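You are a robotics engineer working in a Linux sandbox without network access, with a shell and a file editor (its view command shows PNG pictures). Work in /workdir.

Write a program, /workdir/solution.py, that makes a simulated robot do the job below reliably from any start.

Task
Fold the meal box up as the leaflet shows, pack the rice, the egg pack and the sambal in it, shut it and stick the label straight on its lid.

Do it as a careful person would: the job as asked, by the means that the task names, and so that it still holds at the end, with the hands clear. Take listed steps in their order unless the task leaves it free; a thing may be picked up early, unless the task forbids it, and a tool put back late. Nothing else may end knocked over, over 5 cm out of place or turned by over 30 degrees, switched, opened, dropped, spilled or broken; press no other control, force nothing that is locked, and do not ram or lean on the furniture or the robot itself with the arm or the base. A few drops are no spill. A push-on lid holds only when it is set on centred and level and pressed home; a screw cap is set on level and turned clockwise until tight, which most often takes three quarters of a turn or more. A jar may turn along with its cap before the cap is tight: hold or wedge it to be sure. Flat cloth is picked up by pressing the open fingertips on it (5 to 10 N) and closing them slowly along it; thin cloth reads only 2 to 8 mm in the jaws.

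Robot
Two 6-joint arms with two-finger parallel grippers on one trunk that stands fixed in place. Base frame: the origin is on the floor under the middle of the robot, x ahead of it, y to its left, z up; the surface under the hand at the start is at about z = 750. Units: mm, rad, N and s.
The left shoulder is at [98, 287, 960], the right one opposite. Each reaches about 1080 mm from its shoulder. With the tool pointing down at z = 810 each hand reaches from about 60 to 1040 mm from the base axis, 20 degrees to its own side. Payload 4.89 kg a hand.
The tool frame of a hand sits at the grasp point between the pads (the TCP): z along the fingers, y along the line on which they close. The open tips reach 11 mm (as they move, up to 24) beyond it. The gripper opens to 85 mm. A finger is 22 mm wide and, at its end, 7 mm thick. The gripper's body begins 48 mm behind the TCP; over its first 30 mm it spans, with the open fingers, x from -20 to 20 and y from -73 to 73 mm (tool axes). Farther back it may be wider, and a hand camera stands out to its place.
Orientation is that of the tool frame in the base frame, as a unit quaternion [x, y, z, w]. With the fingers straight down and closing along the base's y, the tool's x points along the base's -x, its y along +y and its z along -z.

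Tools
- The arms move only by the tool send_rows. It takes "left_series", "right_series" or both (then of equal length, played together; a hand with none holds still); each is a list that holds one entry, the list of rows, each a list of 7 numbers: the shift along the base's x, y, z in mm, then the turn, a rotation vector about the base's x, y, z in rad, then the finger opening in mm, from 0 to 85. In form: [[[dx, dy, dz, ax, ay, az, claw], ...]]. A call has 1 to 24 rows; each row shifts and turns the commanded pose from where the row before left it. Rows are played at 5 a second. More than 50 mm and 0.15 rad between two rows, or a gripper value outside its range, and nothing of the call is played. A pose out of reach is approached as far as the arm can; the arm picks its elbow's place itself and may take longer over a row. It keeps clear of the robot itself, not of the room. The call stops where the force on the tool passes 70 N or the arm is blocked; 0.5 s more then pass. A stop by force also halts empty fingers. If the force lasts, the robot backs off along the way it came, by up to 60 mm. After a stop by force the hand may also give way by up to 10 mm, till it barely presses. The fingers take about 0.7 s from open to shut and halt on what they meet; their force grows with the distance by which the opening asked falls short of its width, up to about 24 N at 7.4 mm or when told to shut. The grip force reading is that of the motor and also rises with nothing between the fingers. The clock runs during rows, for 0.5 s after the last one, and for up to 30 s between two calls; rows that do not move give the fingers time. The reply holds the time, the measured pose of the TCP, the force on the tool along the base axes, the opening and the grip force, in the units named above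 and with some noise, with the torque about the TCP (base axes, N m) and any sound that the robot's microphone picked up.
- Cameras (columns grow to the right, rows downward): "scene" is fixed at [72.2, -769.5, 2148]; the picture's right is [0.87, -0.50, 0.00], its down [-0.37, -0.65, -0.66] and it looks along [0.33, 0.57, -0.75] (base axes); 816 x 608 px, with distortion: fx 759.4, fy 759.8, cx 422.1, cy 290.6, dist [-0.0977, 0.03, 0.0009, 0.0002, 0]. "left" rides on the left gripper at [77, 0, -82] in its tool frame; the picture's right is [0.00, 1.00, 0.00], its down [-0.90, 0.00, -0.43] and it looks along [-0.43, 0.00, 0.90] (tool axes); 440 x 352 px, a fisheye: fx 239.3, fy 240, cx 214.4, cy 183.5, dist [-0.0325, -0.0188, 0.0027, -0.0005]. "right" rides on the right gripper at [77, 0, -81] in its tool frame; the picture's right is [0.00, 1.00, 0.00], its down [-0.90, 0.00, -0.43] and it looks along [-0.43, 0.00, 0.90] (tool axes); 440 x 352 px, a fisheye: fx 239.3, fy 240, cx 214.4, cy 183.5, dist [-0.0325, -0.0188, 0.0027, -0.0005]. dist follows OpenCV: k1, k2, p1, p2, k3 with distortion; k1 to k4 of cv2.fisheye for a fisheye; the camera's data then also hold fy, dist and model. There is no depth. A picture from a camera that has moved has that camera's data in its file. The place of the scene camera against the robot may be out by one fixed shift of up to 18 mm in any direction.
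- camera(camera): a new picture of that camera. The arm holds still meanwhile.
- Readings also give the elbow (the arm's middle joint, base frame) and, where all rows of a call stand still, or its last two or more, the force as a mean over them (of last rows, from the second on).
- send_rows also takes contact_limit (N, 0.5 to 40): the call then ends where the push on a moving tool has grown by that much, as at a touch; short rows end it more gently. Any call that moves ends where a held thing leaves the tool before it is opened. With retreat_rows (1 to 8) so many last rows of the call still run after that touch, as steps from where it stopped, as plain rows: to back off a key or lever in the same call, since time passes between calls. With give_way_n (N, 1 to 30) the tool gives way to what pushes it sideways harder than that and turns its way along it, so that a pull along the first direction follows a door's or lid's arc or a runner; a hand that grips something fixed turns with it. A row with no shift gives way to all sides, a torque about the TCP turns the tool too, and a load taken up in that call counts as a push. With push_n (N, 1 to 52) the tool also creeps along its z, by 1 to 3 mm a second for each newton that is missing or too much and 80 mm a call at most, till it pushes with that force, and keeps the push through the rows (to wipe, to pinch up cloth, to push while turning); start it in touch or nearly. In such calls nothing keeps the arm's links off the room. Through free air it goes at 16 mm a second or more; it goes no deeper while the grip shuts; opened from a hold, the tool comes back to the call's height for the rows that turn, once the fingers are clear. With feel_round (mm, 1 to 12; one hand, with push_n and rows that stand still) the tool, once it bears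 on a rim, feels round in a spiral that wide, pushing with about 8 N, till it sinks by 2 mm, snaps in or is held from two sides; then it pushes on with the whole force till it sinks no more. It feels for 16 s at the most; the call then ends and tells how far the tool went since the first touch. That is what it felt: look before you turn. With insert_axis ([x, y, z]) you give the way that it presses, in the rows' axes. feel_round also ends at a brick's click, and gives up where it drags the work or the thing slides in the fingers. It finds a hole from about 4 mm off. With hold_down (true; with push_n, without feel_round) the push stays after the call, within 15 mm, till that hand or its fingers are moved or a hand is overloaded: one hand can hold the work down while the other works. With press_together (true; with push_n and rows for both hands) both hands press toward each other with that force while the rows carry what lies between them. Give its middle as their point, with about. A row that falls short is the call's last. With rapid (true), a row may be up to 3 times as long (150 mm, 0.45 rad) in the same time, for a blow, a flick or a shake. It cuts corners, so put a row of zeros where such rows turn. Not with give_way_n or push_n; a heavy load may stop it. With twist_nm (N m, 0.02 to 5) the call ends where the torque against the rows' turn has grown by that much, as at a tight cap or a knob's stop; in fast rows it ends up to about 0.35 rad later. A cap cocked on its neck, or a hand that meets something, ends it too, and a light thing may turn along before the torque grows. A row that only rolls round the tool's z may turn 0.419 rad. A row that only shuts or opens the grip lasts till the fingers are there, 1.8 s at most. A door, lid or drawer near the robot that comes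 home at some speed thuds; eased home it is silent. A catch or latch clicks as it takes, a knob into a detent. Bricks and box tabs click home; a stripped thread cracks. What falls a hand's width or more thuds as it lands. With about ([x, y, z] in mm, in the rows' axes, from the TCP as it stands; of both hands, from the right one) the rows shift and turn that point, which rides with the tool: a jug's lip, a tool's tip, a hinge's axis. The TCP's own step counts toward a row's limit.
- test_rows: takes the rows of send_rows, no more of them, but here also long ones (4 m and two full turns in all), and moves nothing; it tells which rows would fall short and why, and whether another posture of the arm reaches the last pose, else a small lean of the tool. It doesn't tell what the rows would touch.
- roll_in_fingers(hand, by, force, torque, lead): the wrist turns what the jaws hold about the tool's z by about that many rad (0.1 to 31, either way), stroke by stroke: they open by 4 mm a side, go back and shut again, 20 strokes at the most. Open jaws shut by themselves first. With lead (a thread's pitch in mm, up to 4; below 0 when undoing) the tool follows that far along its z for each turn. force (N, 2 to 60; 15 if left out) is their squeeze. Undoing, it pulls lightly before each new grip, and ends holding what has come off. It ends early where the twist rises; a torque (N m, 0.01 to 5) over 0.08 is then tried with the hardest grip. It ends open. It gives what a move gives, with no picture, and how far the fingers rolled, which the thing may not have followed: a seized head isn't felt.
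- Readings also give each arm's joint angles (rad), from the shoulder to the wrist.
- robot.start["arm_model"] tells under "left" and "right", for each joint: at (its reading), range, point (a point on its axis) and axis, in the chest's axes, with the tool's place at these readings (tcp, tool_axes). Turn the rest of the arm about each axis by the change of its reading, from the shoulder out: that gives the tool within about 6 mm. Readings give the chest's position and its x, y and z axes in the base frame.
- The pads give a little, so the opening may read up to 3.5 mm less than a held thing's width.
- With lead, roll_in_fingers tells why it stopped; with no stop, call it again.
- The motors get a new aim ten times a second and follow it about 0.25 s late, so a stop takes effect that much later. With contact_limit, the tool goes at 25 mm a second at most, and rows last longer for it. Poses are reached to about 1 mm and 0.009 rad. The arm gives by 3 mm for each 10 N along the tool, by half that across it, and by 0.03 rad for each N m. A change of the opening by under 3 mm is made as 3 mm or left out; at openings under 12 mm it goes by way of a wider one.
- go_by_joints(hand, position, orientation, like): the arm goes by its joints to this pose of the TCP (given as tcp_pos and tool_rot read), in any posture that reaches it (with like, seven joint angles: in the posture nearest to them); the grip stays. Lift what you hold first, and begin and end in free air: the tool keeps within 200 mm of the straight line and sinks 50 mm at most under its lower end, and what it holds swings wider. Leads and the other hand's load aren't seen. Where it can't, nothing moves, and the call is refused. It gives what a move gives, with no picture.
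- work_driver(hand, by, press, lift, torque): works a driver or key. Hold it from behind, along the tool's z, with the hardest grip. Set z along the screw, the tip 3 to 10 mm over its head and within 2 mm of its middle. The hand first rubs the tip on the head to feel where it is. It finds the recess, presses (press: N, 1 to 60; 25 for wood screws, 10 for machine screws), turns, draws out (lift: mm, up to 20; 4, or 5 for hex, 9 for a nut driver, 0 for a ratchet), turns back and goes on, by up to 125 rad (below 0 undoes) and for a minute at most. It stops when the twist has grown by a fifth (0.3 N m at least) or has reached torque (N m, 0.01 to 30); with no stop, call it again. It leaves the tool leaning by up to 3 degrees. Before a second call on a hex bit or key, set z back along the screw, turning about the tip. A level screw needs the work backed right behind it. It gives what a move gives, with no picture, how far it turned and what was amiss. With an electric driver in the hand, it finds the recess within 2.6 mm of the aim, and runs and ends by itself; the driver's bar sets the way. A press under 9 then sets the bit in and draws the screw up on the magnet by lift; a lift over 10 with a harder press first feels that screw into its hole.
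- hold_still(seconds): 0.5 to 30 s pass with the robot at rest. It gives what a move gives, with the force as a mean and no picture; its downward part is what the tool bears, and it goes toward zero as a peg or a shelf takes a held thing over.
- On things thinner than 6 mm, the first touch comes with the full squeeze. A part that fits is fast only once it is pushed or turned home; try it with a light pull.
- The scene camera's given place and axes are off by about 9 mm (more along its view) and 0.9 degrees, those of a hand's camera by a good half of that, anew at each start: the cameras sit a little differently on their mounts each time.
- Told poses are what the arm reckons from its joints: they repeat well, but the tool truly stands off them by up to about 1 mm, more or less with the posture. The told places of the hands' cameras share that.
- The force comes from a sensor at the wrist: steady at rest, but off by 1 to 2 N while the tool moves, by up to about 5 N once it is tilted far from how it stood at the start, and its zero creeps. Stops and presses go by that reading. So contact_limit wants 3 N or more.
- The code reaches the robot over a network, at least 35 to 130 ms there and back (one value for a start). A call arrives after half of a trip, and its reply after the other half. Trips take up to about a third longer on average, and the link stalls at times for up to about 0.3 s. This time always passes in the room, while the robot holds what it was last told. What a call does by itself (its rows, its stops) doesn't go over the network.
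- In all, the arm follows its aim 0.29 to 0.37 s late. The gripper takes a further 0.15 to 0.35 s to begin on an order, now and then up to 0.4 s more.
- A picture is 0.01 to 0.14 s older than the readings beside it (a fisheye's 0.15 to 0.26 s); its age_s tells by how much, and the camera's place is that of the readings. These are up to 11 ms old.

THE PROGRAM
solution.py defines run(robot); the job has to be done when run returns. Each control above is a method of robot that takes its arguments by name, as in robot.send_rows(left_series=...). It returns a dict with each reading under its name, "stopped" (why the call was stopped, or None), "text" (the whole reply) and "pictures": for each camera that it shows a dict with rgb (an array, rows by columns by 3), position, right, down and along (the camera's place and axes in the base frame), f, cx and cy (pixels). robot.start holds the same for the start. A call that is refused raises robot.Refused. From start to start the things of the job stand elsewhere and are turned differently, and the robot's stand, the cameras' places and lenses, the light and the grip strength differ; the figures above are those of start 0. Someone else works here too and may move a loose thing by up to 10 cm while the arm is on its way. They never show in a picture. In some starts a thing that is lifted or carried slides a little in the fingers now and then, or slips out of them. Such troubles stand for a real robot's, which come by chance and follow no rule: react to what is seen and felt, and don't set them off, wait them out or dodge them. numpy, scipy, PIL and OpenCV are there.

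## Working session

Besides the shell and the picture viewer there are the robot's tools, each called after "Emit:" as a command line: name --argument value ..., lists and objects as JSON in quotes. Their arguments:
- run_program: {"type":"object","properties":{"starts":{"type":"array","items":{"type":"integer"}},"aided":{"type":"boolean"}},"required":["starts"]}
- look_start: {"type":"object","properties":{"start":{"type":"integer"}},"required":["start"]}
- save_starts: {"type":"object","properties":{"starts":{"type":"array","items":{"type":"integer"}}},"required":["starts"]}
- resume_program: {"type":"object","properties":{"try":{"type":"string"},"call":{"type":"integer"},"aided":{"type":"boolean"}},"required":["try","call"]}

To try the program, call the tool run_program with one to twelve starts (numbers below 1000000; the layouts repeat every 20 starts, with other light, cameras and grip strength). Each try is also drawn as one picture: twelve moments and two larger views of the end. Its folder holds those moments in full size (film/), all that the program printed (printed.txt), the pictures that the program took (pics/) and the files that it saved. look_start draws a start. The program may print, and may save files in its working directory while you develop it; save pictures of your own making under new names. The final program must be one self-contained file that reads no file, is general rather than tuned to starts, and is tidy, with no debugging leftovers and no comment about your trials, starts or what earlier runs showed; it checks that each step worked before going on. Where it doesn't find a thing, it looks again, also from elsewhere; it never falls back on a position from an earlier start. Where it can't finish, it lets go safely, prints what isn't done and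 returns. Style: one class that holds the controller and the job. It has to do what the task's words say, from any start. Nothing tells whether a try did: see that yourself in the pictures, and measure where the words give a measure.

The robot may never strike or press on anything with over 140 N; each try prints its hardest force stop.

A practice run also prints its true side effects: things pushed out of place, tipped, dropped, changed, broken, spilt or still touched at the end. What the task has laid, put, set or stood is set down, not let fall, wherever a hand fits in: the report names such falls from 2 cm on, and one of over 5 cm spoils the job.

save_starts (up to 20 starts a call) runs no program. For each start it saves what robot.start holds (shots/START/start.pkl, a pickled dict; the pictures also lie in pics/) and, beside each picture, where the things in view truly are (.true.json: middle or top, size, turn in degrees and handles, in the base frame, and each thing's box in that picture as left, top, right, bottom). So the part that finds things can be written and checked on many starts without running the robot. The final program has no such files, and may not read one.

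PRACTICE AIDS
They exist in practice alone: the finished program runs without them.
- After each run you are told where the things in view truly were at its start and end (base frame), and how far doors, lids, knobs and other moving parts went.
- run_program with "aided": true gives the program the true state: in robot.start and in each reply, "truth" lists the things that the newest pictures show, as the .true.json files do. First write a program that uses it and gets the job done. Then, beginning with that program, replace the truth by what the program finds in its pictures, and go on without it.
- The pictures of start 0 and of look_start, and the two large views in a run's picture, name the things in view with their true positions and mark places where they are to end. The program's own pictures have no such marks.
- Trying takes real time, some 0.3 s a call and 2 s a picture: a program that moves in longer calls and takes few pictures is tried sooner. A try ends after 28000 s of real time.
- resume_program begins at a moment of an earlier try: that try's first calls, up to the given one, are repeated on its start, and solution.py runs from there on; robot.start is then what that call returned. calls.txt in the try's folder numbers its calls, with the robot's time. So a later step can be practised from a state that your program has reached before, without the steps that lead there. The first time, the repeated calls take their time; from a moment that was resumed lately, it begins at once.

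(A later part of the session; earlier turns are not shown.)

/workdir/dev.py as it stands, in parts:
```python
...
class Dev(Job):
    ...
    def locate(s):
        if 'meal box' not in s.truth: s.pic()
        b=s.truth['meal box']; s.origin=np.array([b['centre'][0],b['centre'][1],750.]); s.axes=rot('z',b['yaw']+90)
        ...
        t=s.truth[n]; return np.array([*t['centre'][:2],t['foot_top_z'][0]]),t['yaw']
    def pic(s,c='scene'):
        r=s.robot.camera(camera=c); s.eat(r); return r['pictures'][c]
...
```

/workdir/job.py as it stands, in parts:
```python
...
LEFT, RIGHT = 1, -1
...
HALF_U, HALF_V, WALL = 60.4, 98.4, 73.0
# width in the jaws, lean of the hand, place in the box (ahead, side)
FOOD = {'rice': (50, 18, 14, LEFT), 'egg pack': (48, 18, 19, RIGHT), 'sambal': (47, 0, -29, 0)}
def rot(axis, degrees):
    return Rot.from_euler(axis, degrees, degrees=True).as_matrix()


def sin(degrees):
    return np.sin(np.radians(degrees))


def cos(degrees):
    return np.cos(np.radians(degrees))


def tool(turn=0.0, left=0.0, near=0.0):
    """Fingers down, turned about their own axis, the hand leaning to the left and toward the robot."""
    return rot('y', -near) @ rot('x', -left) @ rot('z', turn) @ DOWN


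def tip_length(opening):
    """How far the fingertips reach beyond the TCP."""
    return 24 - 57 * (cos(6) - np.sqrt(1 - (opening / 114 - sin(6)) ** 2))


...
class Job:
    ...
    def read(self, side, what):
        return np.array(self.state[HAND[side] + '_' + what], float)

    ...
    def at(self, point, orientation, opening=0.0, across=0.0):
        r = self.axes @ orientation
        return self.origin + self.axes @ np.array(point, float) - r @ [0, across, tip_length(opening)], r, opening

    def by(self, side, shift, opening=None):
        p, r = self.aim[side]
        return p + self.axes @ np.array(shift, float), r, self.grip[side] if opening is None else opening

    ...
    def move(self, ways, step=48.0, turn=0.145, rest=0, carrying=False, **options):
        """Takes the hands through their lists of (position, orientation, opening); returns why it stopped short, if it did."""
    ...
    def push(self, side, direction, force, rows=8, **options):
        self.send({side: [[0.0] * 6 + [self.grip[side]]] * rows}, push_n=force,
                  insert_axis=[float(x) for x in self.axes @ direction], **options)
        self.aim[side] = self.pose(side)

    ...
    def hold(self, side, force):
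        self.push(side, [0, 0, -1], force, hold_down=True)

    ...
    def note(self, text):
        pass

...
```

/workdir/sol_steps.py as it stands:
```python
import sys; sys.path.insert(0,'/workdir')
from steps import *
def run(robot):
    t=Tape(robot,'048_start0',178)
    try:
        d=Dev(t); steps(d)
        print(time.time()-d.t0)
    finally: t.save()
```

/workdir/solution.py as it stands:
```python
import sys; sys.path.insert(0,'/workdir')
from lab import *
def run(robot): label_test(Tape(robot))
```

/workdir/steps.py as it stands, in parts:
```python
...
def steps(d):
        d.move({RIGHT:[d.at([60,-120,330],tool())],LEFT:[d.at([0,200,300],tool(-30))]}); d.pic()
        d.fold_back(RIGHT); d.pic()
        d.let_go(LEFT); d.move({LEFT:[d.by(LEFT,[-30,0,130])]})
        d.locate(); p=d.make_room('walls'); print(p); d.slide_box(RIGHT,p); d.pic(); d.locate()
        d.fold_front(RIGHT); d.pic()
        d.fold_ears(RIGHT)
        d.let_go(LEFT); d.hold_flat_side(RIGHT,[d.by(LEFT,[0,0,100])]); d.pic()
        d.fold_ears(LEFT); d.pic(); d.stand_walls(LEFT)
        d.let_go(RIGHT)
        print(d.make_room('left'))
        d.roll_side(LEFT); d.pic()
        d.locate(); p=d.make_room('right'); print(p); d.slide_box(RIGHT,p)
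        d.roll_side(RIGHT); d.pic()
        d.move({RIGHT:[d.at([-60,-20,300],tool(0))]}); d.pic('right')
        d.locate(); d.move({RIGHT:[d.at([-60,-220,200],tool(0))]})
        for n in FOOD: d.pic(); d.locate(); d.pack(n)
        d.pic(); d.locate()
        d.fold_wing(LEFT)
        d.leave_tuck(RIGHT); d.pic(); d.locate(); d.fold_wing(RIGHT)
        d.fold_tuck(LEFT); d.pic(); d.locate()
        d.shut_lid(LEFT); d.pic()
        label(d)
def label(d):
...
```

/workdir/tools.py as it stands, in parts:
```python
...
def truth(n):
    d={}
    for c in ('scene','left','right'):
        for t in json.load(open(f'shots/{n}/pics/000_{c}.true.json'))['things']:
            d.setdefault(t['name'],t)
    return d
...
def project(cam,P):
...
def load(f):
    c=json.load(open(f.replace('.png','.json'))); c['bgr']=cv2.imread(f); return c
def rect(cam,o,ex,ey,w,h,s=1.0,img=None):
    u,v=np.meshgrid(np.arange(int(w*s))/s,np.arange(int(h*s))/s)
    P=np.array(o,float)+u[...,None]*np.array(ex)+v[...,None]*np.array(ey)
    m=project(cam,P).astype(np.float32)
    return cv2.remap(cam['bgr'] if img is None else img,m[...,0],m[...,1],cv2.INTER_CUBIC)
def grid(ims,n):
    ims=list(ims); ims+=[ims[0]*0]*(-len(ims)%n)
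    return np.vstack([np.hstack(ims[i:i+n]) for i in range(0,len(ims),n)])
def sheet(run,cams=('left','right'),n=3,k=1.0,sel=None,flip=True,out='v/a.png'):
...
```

View /workdir/v/a.png

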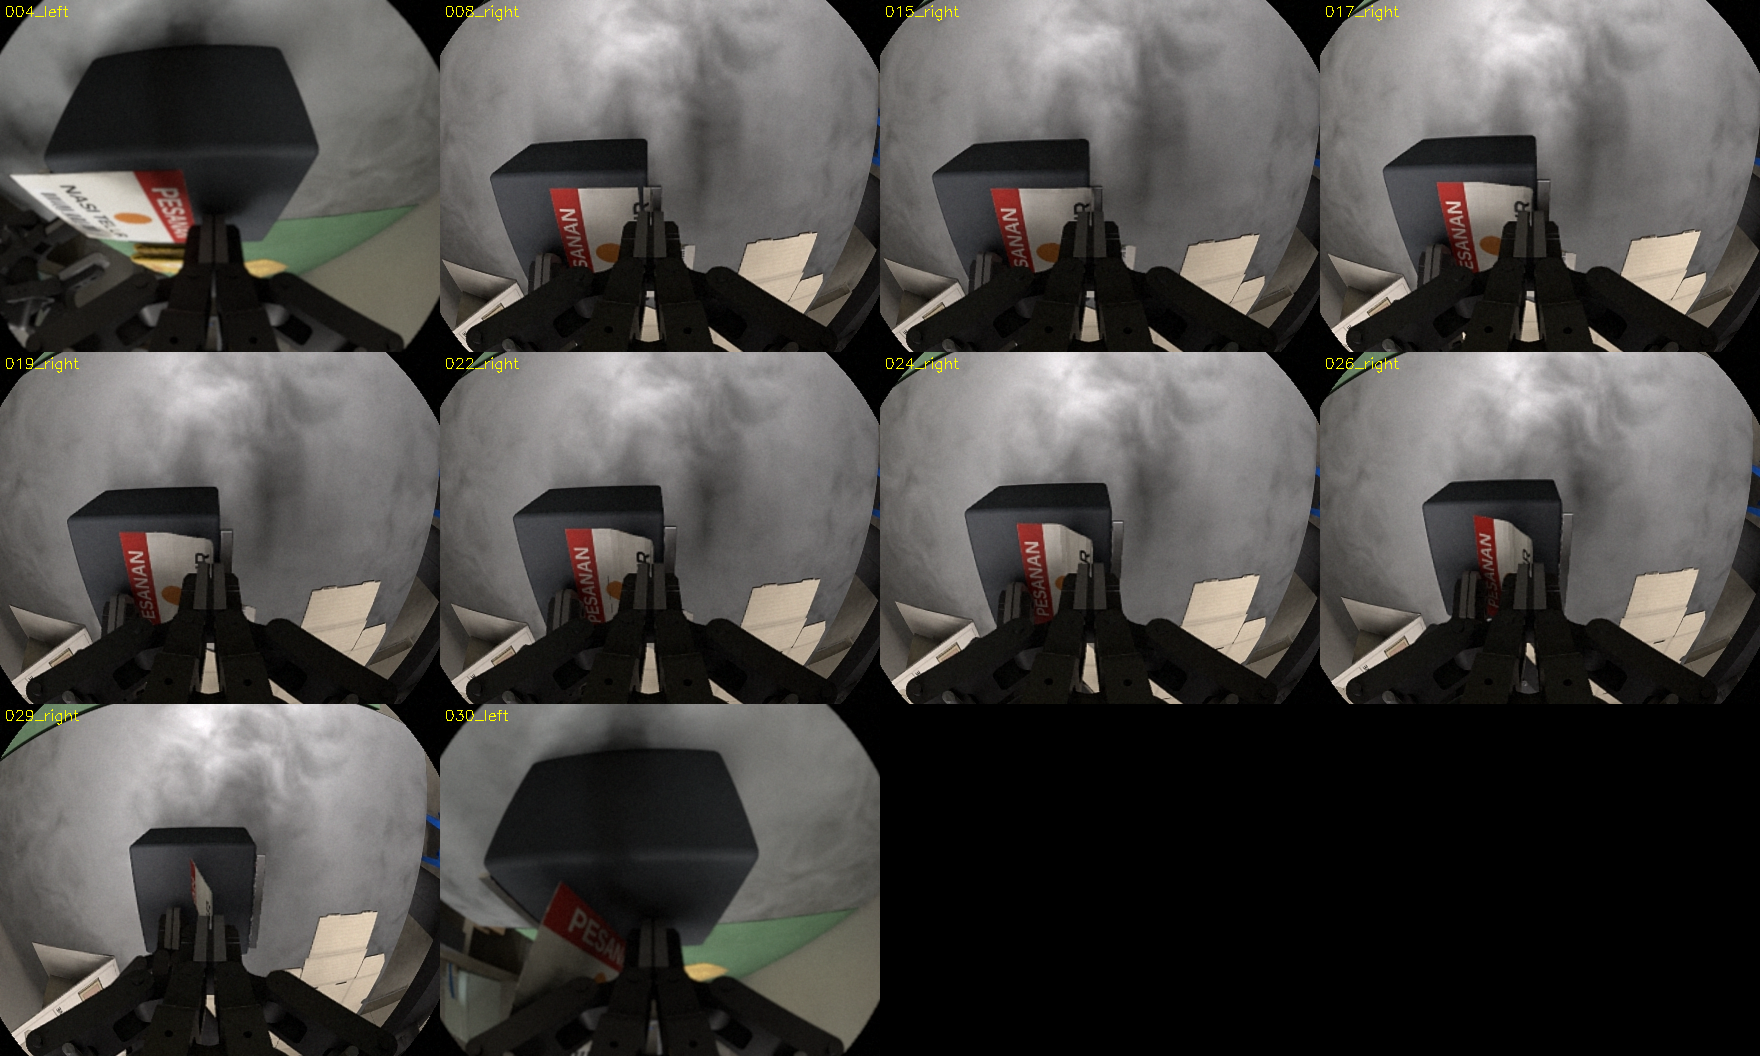

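```bash
cd /workdir; cat >> job.py <<'E'

    # ---------------------------------------------------------------- labelling
    def peel_label(self):
        """Takes the label off the feeder by a corner; its front third bends up about a line 15 mm before its middle."""
        middle, turn = self.find_label()
        axes = rot('z', turn)

        def pinch(angle, opening=0, back=0.0, shift=(0, 0, 0)):
            r = axes @ tool(90, near=90 - angle)
            return middle + axes @ np.add([-15.3, -35, 0], shift) - r[:, 2] * (PINCH + tip_length(0) + back), r, opening

        self.move({RIGHT: [self.by(RIGHT, [0, -60, 60]), pinch(55, 44, 70), pinch(32, 44, 45), pinch(32, 44)]}, rest=1)
        self.note('at label')
        self.move({RIGHT: [pinch(32)]}, rest=2)
        self.note('pinched')
        self.move({RIGHT: [pinch(a) for a in range(40, 91, 5)]}, rest=1, carrying=True)
        self.note('turned')
        for e in (3, 6, 9, 12, 18, 30, 60, 100):
            self.move({RIGHT: [pinch(90, shift=(0.2 * e, 0, e))]}, step=3 if e < 20 else 20, rest=1, carrying=True)
            self.note('peel')

    def lay_label(self):
        top, v = 76.0, LABEL_V - 35

        def pinch(slope, opening=0, shift=(0, 0, 0), angle=LAY):
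            hinge = np.array([46 - 61.3 * cos(slope), v, top + 61.3 * sin(slope)])
            r = tool(90, near=90 - angle)
            p, r, _ = self.at(hinge + shift - PINCH * r[:, 2], r)
            return p, r, opening

        r = tool(-90, left=25)
        self.move({RIGHT: [pinch(LAY, shift=(0, -60, 60)), pinch(LAY, shift=(0, 0, 12))], LEFT: [self.at([10, 90, 170], r, 85)]}, rest=2, carrying=True)
        self.note('over lid'); self.pic('left')
        for slopes in ((LAY,), (30, 25, 20), (15, 10), (5, 1)):
            self.move({RIGHT: [pinch(a) for a in slopes]}, step=4, rest=2, carrying=True)
            self.note('laying'); self.pic('left')
        r = tool(-90, left=15)
        self.move({LEFT: [self.at([15, LABEL_V, top + 30], r, 24), self.at([15, LABEL_V, top + 3], r, 24)]})
        self.hold(LEFT, 8)
        self.note('held'); self.pic('left')
        self.move({RIGHT: [pinch(1, 8)]}, rest=2)
        self.note('opened'); self.pic('right')
        for e in (2, 4, 7, 10, 15, 25, 50):
            self.move({RIGHT: [pinch(1, 8, (-e, 0, 0.4 * e))]}, step=5, rest=2)
            self.note('out'); self.pic('right')
        self.move({RIGHT: [self.by(RIGHT, [-20, -100, 80])], LEFT: [self.by(LEFT, [0, 0, 15])]})
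        r = tool(0)
        for u in (30, 0, -30):
            for opening in (0, 60):
                self.move({LEFT: [self.by(LEFT, [0, 0, 8]), self.at([u, LABEL_V, top + 12], r, opening), self.at([u, LABEL_V, top + 2], r, opening)]})
                self.push(LEFT, [0, 0, -1], 8, rows=6)
                self.note('dab')
        self.move({LEFT: [self.by(LEFT, [-60, 0, 150], 85)]})
        self.note('labelled'); self.pic('left')
E
python - <<'E'
s=open('/workdir/job.py').read()
s=s.replace("# width in the jaws","PINCH, LAY, LABEL_V = 17.0, 36.0, -20.8\n# width in the jaws")
open('/workdir/job.py','w').write(s)
s=open('/workdir/dev.py').read()
s=s.replace("    def pic(","    def find_label(s):\n        t=s.truth['label']; return np.array(t['centre']),t['yaw']+90\n    def pic(")
open('/workdir/dev.py','w').write(s)
s=open('/workdir/steps.py').read()
s=s[:s.index("        label(d)")]+"        d.locate(); d.peel_label(); d.lay_label()\n"
open('/workdir/steps.py','w').write(s)
E
sed "s/'048_start0',178/'046_start0',175/" sol_steps.py > solution.py; cat solution.py
```

```text
import sys; sys.path.insert(0,'/workdir')
from steps import *
def run(robot):
    t=Tape(robot,'046_start0',175)
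    try:
        d=Dev(t); steps(d)
        print(time.time()-d.t0)
    finally: t.save()
```

Emit:
resume_program --try "046_start0" --call 175 --aided true

```text
start 0: the program ran to its end; ended at 482 s after 55 calls; force stops 0; side effects: none; picture: runs/052_start0/film.png
truly, at the start (base frame, mm): meal box middle [505.0, 119.0, 751.0], turned -92.0 degrees; rice middle [712.0, 333.0, 768.0], turned 15.0 degrees; meal box inside top [509.0, 119.0, 753.0], turned -92.0 degrees; egg pack middle [690.0, 415.0, 768.0], turned 15.0 degrees; sambal middle [670.0, 493.0, 767.0], turned 15.0 degrees; label middle [673.0, -202.0, 825.0], turned -94.0 degrees; meal box right back ear middle [596.0, -6.0, 751.0], turned to 0.0 degrees (shut 90.0, open 0.0); meal box right outer wall middle [500.0, -16.0, 751.0], turned to -0.0 degrees (shut 90.0, open 0.0); meal box right wall top middle [499.0, -56.0, 751.0], turned to 0.0 degrees (shut 90.0, open 0.0); meal box right inner wall middle [498.0, -95.0, 751.0], turned to 0.0 degrees (shut 90.0, open 0.0); meal board middle [689.0, 420.0, 765.0], turned 15.0 degrees; meal box right lid wing middle [693.0, -2.0, 751.0], turned to 0.0 degrees (shut 90.0, open 0.0); meal box left inner wall middle [512.0, 333.0, 751.0], turned to 0.0 degrees (shut 90.0, open 0.0); meal box back wall middle [602.0, 116.0, 751.0], turned to -0.0 degrees (shut 90.0, open 0.0); meal box right front ear middle [405.0, 0.0, 751.0], turned to -0.0 degrees (shut 90.0, open 0.0); meal box left wall top middle [511.0, 294.0, 751.0], turned to 0.0 degrees (shut 90.0, open 0.0)
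truly, at the end (base frame, mm): label middle [518.0, 36.0, 824.0], turned -104.0 degrees; meal box right wall top middle [499.0, -37.0, 825.0], turned to 88.5 degrees (shut 90.0, open 0.0); meal box lid middle [522.0, 55.0, 822.0], turned to 91.5 degrees (shut 90.0, open 0.0); meal box front wall middle [462.0, 69.0, 788.0], turned to 89.4 degrees (shut 90.0, open 0.0); meal box tuck flap middle [465.0, 68.0, 787.0], turned to 88.1 degrees (shut 90.0, open 0.0); meal box right lid wing middle [503.0, -30.0, 795.0], turned to 89.2 degrees (shut 90.0, open 0.0); meal box right outer wall middle [499.0, -41.0, 788.0], turned to 89.6 degrees (shut 90.0, open 0.0); meal box right inner wall middle [500.0, -34.0, 789.0], turned to 90.9 degrees (shut 90.0, open 0.0); meal box left wall top middle [543.0, 148.0, 825.0], turned to 86.0 degrees (shut 90.0, open 0.0); meal box left inner wall middle [542.0, 144.0, 789.0], turned to 93.4 degrees (shut 90.0, open 0.0); meal box left outer wall middle [544.0, 151.0, 788.0], turned to 89.6 degrees (shut 90.0, open 0.0); meal box back wall middle [580.0, 41.0, 788.0], turned to 90.8 degrees (shut 90.0, open 0.0); label feeder middle [710.0, -204.0, 787.0], turned -94.0 degrees
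truly, parts that move: meal box right back ear turns from 90 (shut) to 0 (open) degrees: 0 at the start, 0 to 0 on the way, 0 at the end; meal box right outer wall turns from 90 (shut) to 0 (open) degrees: -0 at the start, -0 to 89.6 on the way, 89.6 at the end; meal box right wall top turns from 90 (shut) to 0 (open) degrees: 0 at the start, 0 to 88.7 on the way, 88.5 at the end; meal box right inner wall turns from 90 (shut) to 0 (open) degrees: 0 at the start, 0 to 90.9 on the way, 90.9 at the end; meal box right lid wing turns from 90 (shut) to 0 (open) degrees: 0 at the start, 0 to 89.2 on the way, 89.2 at the end; meal box left inner wall turns from 90 (shut) to 0 (open) degrees: 0 at the start, 0 to 93.4 on the way, 93.4 at the end; meal box back wall turns from 90 (shut) to 0 (open) degrees: -0 at the start, -0 to 91 on the way, 90.8 at the end; meal box right front ear turns from 90 (shut) to 0 (open) degrees: -0 at the start, -0 to 89.5 on the way, 89.5 at the end
#178 t=413.9 |r [196.7 -254.1 92.6] F[2.7 -0.4 0. ] w0 | labe[207.9 -215.8 90. ] y-81 t0
peel #179 t=415.2 |r [196.8 -254.1 92.7] F[1.8 -1.7 -3.4] w0 | labe[207.9 -215.8 91. ] y-81 t0
peel #180 t=416.6 |r [197.2 -253.2 98.5] F[0.1 0.4 0.1] w0 | labe[207.6 -214.8 94. ] y-81 t11
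peel #181 t=417.9 |r [198.4 -253.6 101. ] F[-0.4 0. -0.1] w0 | labe[208.8 -215.5 95. ] y-81 t16
peel #182 t=419.2 |r [198.7 -252.5 104. ] F[-0.3 -0.1 -0.7] w0 | labe[209.6 -214.3 97. ] y-81 t18
peel #183 t=420.8 |r [199.9 -252.8 110.3] F[-0.4 0.1 -0.6] w0 | labe[210.6 -214.1 100. ] y-81 t24
peel #184 t=421.9 |r [202.2 -252.4 122.2] F[-0.2 0.3 -0.3] w0 | labe[211.5 -213.9 106. ] y-82 t35
peel #185 t=423.2 |r [208.1 -251.1 152.6] F[0.1 0.3 0.4] w0 | labe[208.6 -214.6 121. ] y-83 t80
peel #186 t=424.8 |r [216.1 -250.5 192.2] F[0. 0.8 -0.6] w0 | labe[210.8 -215.1 160. ] y-81 t90
over lid #187 t=427.8 |l [9.9 90.8 170.8] F[-0.8 -0.6 2.3] w85 |r [-17.7 -56.2 134.3] F[-1.9 0.2 -2.5] w0 | labe[3.7 -20.7 110. ] y-87 t46
laying #189 t=429.6 |r [-17.9 -56.4 122.4] F[-1.3 0.4 -2.2] w0 | labe[8.8 -20.5 103. ] y-89 t35
laying #191 t=432.0 |r [-24.9 -55.8 107.2] F[-1.6 0.8 -2.3] w0 | labe[5.5 -19.3 96. ] y-90 t21
laying #193 t=434.0 |r [-28. -55.6 96.4] F[-2.1 0.7 -2.3] w0 | labe[3.5 -19.7 90. ] y-91 t12
laying #195 t=436.0 |r [-28.9 -55.8 87.4] F[-1.8 0.4 -2. ] w0 | labe[3.5 -19.7 85. ] y-91 t4
held #198 t=440.6 |l [15. -20.7 77.9] F[-2.3 -0.7 9.2] w24 | labe[3.5 -19.7 85. ] y-91 t3
opened #200 t=442.0 | labe[2.6 -19.9 82. ] y-91 t2
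out #202 t=443.4 |r [-31.3 -56.4 87.9] F[-1.9 0.1 -2.2] w8 | labe[2.6 -19.9 81. ] y-91 t2
out #204 t=444.8 |r [-32.9 -56.1 88.8] F[-2.1 0.8 -2.6] w8 | 
out #206 t=446.2 |r [-36.2 -56.1 90. ] F[-1.5 0.7 -2.5] w8 | 
out #208 t=447.6 |r [-39.2 -55.6 90.9] F[-1.9 0.1 -1.9] w8 | labe[2.6 -19.9 80. ] y-91 t2
out #210 t=449.2 |r [-44. -55.8 92.8] F[-1.3 0.7 -2.1] w8 | labe[0.6 -20.4 75. ] y-91 t2
out #212 t=451.2 |l [15.9 -20.6 77.5] F[-0.7 -1.1 8.3] w24 |r [-53.5 -56.1 97. ] F[-1.3 0.5 -3. ] w8 | labe[0.6 -20.4 74. ] y-91 t2
out #214 t=453.6 |r [-78.5 -56.9 107. ] F[-1.6 0.3 -2.6] w8 | 
dab #218 t=460.3 |l [29.9 -20.8 75.1] F[-0.8 0.1 7.6] w0 |r [-98.9 -156.1 186.9] F[-2. 1. -2.7] w8 | 
dab #220 t=464.2 | 
dab #222 t=468.1 |l [0.1 -20.7 74.1] F[-2. 0.6 7.8] w0 | 
dab #224 t=472.1 | 
dab #226 t=476.0 |l [-30.5 -20.6 73. ] F[-1.7 0.1 8. ] w0 | 
dab #228 t=479.9 | labe[1.4 -19.2 74. ] y-91 t2
labelled #229 t=481.6 |l [-90.1 -20.8 227.6] F[0. -0.1 0.4] w85 | 
172.45083665847778
```

```bash
cd /workdir; head -8 runs/052_start0/printed.txt; python -c "
from tools import *
sheet('052_start0',cams=('right','left'),n=4,k=1.0,sel=[0,1,3,4,5,6,9,11,12,-1],flip=True)"; ls runs/052_start0/film
```

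```text
[510.  60. -10.]
None
None
at label #176 t=408.4 |r [180.3 -255.9 85.4] F[-2. 0.1 -2.1] w45 | 
pinched #177 t=410.8 |r [182.3 -255.7 84.6] F[-0.5 0.2 -0.4] w0 | labe[207.9 -215.8 83. ] y-81 t0
turned #178 t=413.9 |r [196.7 -254.1 92.6] F[2.7 -0.4 0. ] w0 | labe[207.9 -215.8 90. ] y-81 t0
peel #179 t=415.2 |r [196.8 -254.1 92.7] F[1.8 -1.7 -3.4] w0 | labe[207.9 -215.8 91. ] y-81 t0
peel #180 t=416.6 |r [197.2 -253.2 98.5] F[0.1 0.4 0.1] w0 | labe[207.6 -214.8 94. ] y-81 t11
00_405s.png
01_405s.png
02_405s.png
03_405s.png
04_428s.png
05_428s.png
06_451s.png
07_451s.png
08_476s.png
09_476s.png
10_482s.png
11_482s.png
```

View /workdir/v/a.png

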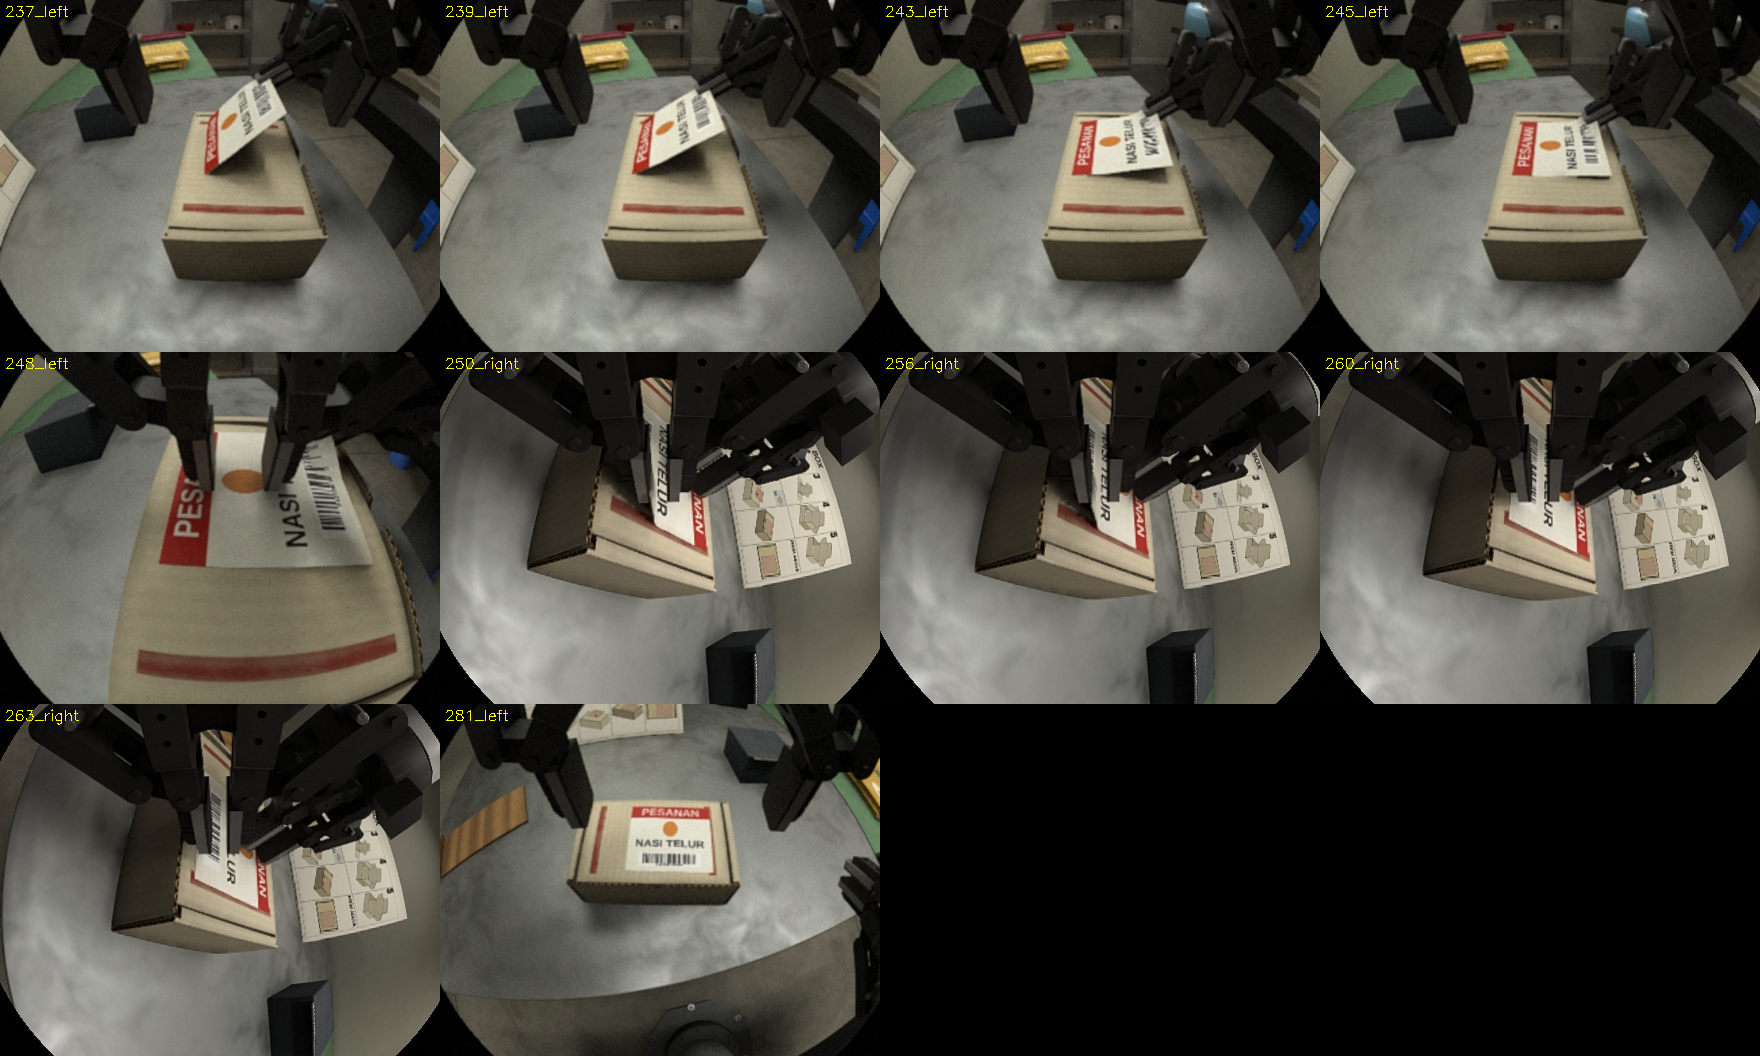

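View /workdir/runs/052_start0/film.png

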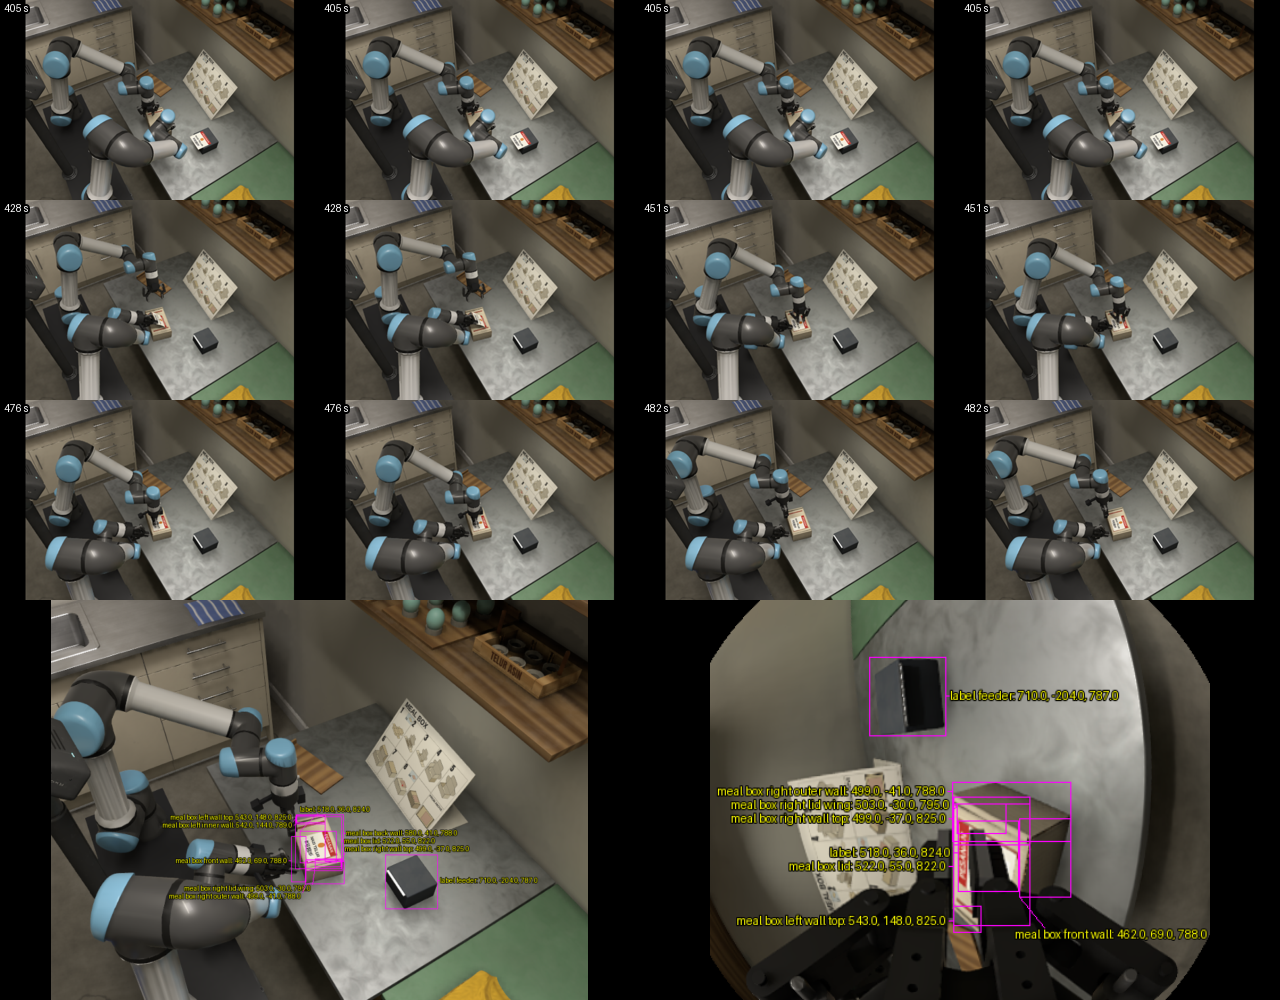

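```bash
cd /workdir; cp job.py job_052.py; python -c "
from tools import *
c=load('runs/052_start0/pics/281_left.png')
import numpy as np
a=np.radians(-13); eu=np.array([np.cos(a),np.sin(a),0]); ev=np.array([-np.sin(a),np.cos(a),0])
o=np.array([521.5,55,824])
A=rect(c,o+90*eu+125*ev,-ev,-eu,250,180,3)
b=cv2.imread('runs/003_start0/pics/036_right.png')[::-1,::-1][60:240,110:290]
b=cv2.resize(np.ascontiguousarray(b),None,fx=3,fy=3,interpolation=cv2.INTER_CUBIC)
d=cv2.imread('runs/003_start0/pics/033_right.png')[::-1,::-1][30:210,130:310]
d=cv2.resize(np.ascontiguousarray(d),None,fx=3,fy=3,interpolation=cv2.INTER_CUBIC)
cv2.imwrite('v/a.png',np.hstack([A,b,d]))"
```

```text
(no output)
```

View /workdir/v/a.png

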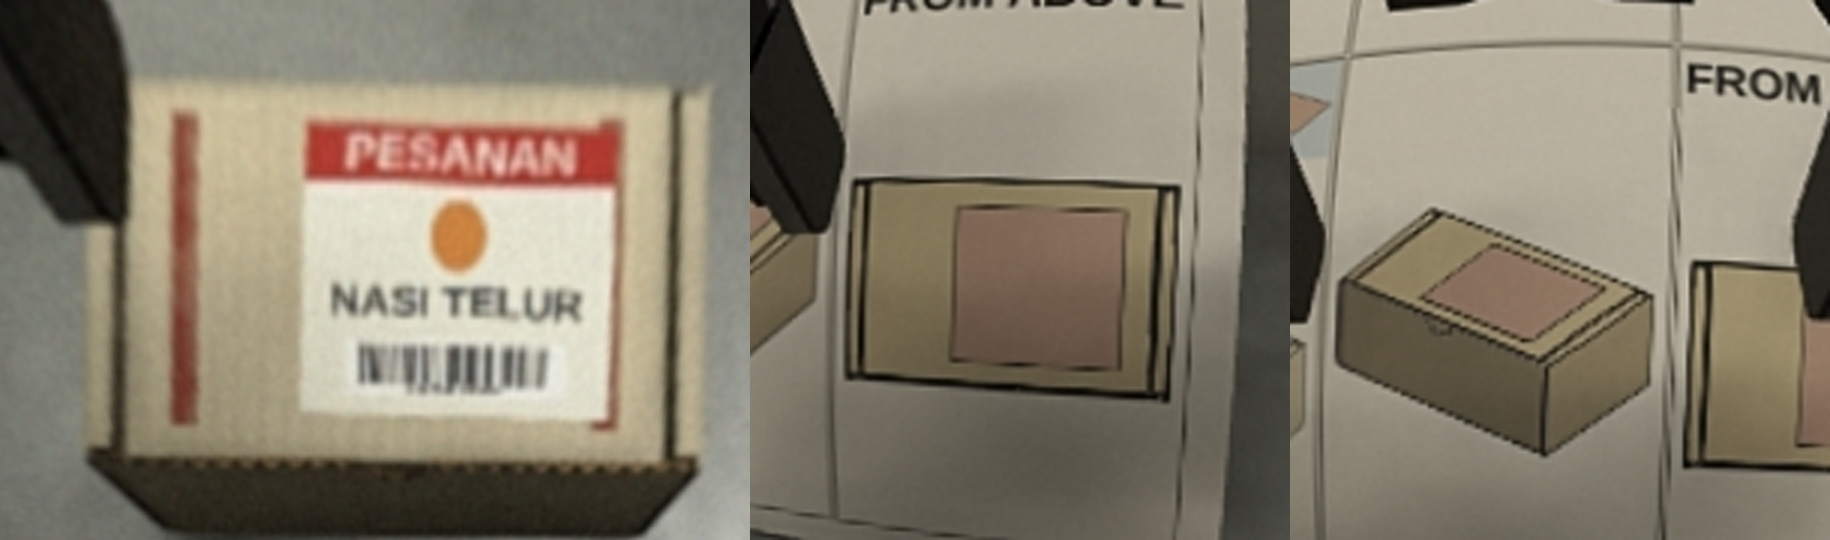

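```bash
cd /workdir; python - <<'E'
from tools import *
ims=[]
for n in range(20):
    T=truth(n); best=None
    L=T.get('meal box leaflet')
    print(n, L and (L['centre'],L['size'],L['yaw'],L['tilt']), T['meal box']['size'], T['label']['size'], T['rice']['size'], T['egg pack']['size'], T['sambal']['size'])
    c=load(f'shots/{n}/pics/000_scene.png')
    if L:
        p=project(c,L['centre']).astype(int); a=c['bgr']
        a=cv2.copyMakeBorder(a,100,100,100,100,0)[p[1]+100-30:p[1]+100+80,p[0]+100-50:p[0]+100+70]
    else: a=c['bgr'][200:310,520:640]
    ims.append(cv2.resize(a,None,fx=3,fy=3,interpolation=cv2.INTER_CUBIC))
cv2.imwrite('v/a.png',grid(ims,5))
E
```

```text
0 None [196.0, 121.0, 3.0] [100.0, 92.0, 0.0] [80.0, 50.0, 20.0] [70.0, 48.0, 21.0] [47.0, 47.0, 19.0]
1 None [196.0, 121.0, 3.0] [100.0, 92.0, 0.0] [80.0, 50.0, 20.0] [70.0, 48.0, 21.0] [47.0, 47.0, 19.0]
2 None [196.0, 121.0, 3.0] [100.0, 92.0, 0.0] [80.0, 50.0, 20.0] [70.0, 48.0, 21.0] [47.0, 47.0, 19.0]
3 None [196.0, 121.0, 3.0] [100.0, 92.0, 0.0] [80.0, 50.0, 20.0] [70.0, 48.0, 21.0] [47.0, 47.0, 19.0]
4 None [196.0, 121.0, 3.0] [100.0, 92.0, 0.0] [80.0, 50.0, 20.0] [70.0, 48.0, 21.0] [47.0, 47.0, 19.0]
5 None [196.0, 121.0, 3.0] [100.0, 92.0, 0.0] [80.0, 50.0, 20.0] [70.0, 48.0, 21.0] [47.0, 47.0, 19.0]
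6 None [196.0, 121.0, 3.0] [100.0, 92.0, 0.0] [80.0, 50.0, 20.0] [70.0, 48.0, 21.0] [47.0, 47.0, 19.0]
7 ([882.0, -105.0, 883.0], [420.0, 193.0, 265.0], -88.0, 0) [196.0, 121.0, 3.0] [100.0, 92.0, 0.0] [80.0, 50.0, 20.0] [70.0, 48.0, 21.0] [47.0, 47.0, 19.0]
8 None [196.0, 121.0, 3.0] [100.0, 92.0, 0.0] [80.0, 50.0, 20.0] [70.0, 48.0, 21.0] [47.0, 47.0, 19.0]
9 None [196.0, 121.0, 3.0] [100.0, 92.0, 0.0] [80.0, 50.0, 20.0] [70.0, 48.0, 21.0] [47.0, 47.0, 19.0]
10 None [196.0, 121.0, 3.0] [100.0, 92.0, 0.0] [80.0, 50.0, 20.0] [70.0, 48.0, 21.0] [47.0, 47.0, 19.0]
11 None [196.0, 121.0, 3.0] [100.0, 92.0, 0.0] [80.0, 50.0, 20.0] [70.0, 48.0, 21.0] [47.0, 47.0, 19.0]
12 None [196.0, 121.0, 3.0] [100.0, 92.0, 0.0] [80.0, 50.0, 20.0] [70.0, 48.0, 21.0] [47.0, 47.0, 19.0]
13 None [196.0, 121.0, 3.0] [100.0, 92.0, 0.0] [80.0, 50.0, 20.0] [70.0, 48.0, 21.0] [47.0, 47.0, 19.0]
14 ([962.0, -79.0, 883.0], [420.0, 193.0, 265.0], -94.0, 0) [196.0, 121.0, 3.0] [100.0, 92.0, 0.0] [80.0, 50.0, 20.0] [70.0, 48.0, 21.0] [47.0, 47.0, 19.0]
15 None [196.0, 121.0, 3.0] [100.0, 92.0, 0.0] [80.0, 50.0, 20.0] [70.0, 48.0, 21.0] [47.0, 47.0, 19.0]
16 None [196.0, 121.0, 3.0] [100.0, 92.0, 0.0] [80.0, 50.0, 20.0] [70.0, 48.0, 21.0] [47.0, 47.0, 19.0]
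17 None [196.0, 121.0, 3.0] [100.0, 92.0, 0.0] [80.0, 50.0, 20.0] [70.0, 48.0, 21.0] [47.0, 47.0, 19.0]
18 None [196.0, 121.0, 3.0] [100.0, 92.0, 0.0] [80.0, 50.0, 20.0] [70.0, 48.0, 21.0] [47.0, 47.0, 19.0]
19 None [196.0, 121.0, 3.0] [100.0, 92.0, 0.0] [80.0, 50.0, 20.0] [70.0, 48.0, 21.0] [47.0, 47.0, 19.0]
```

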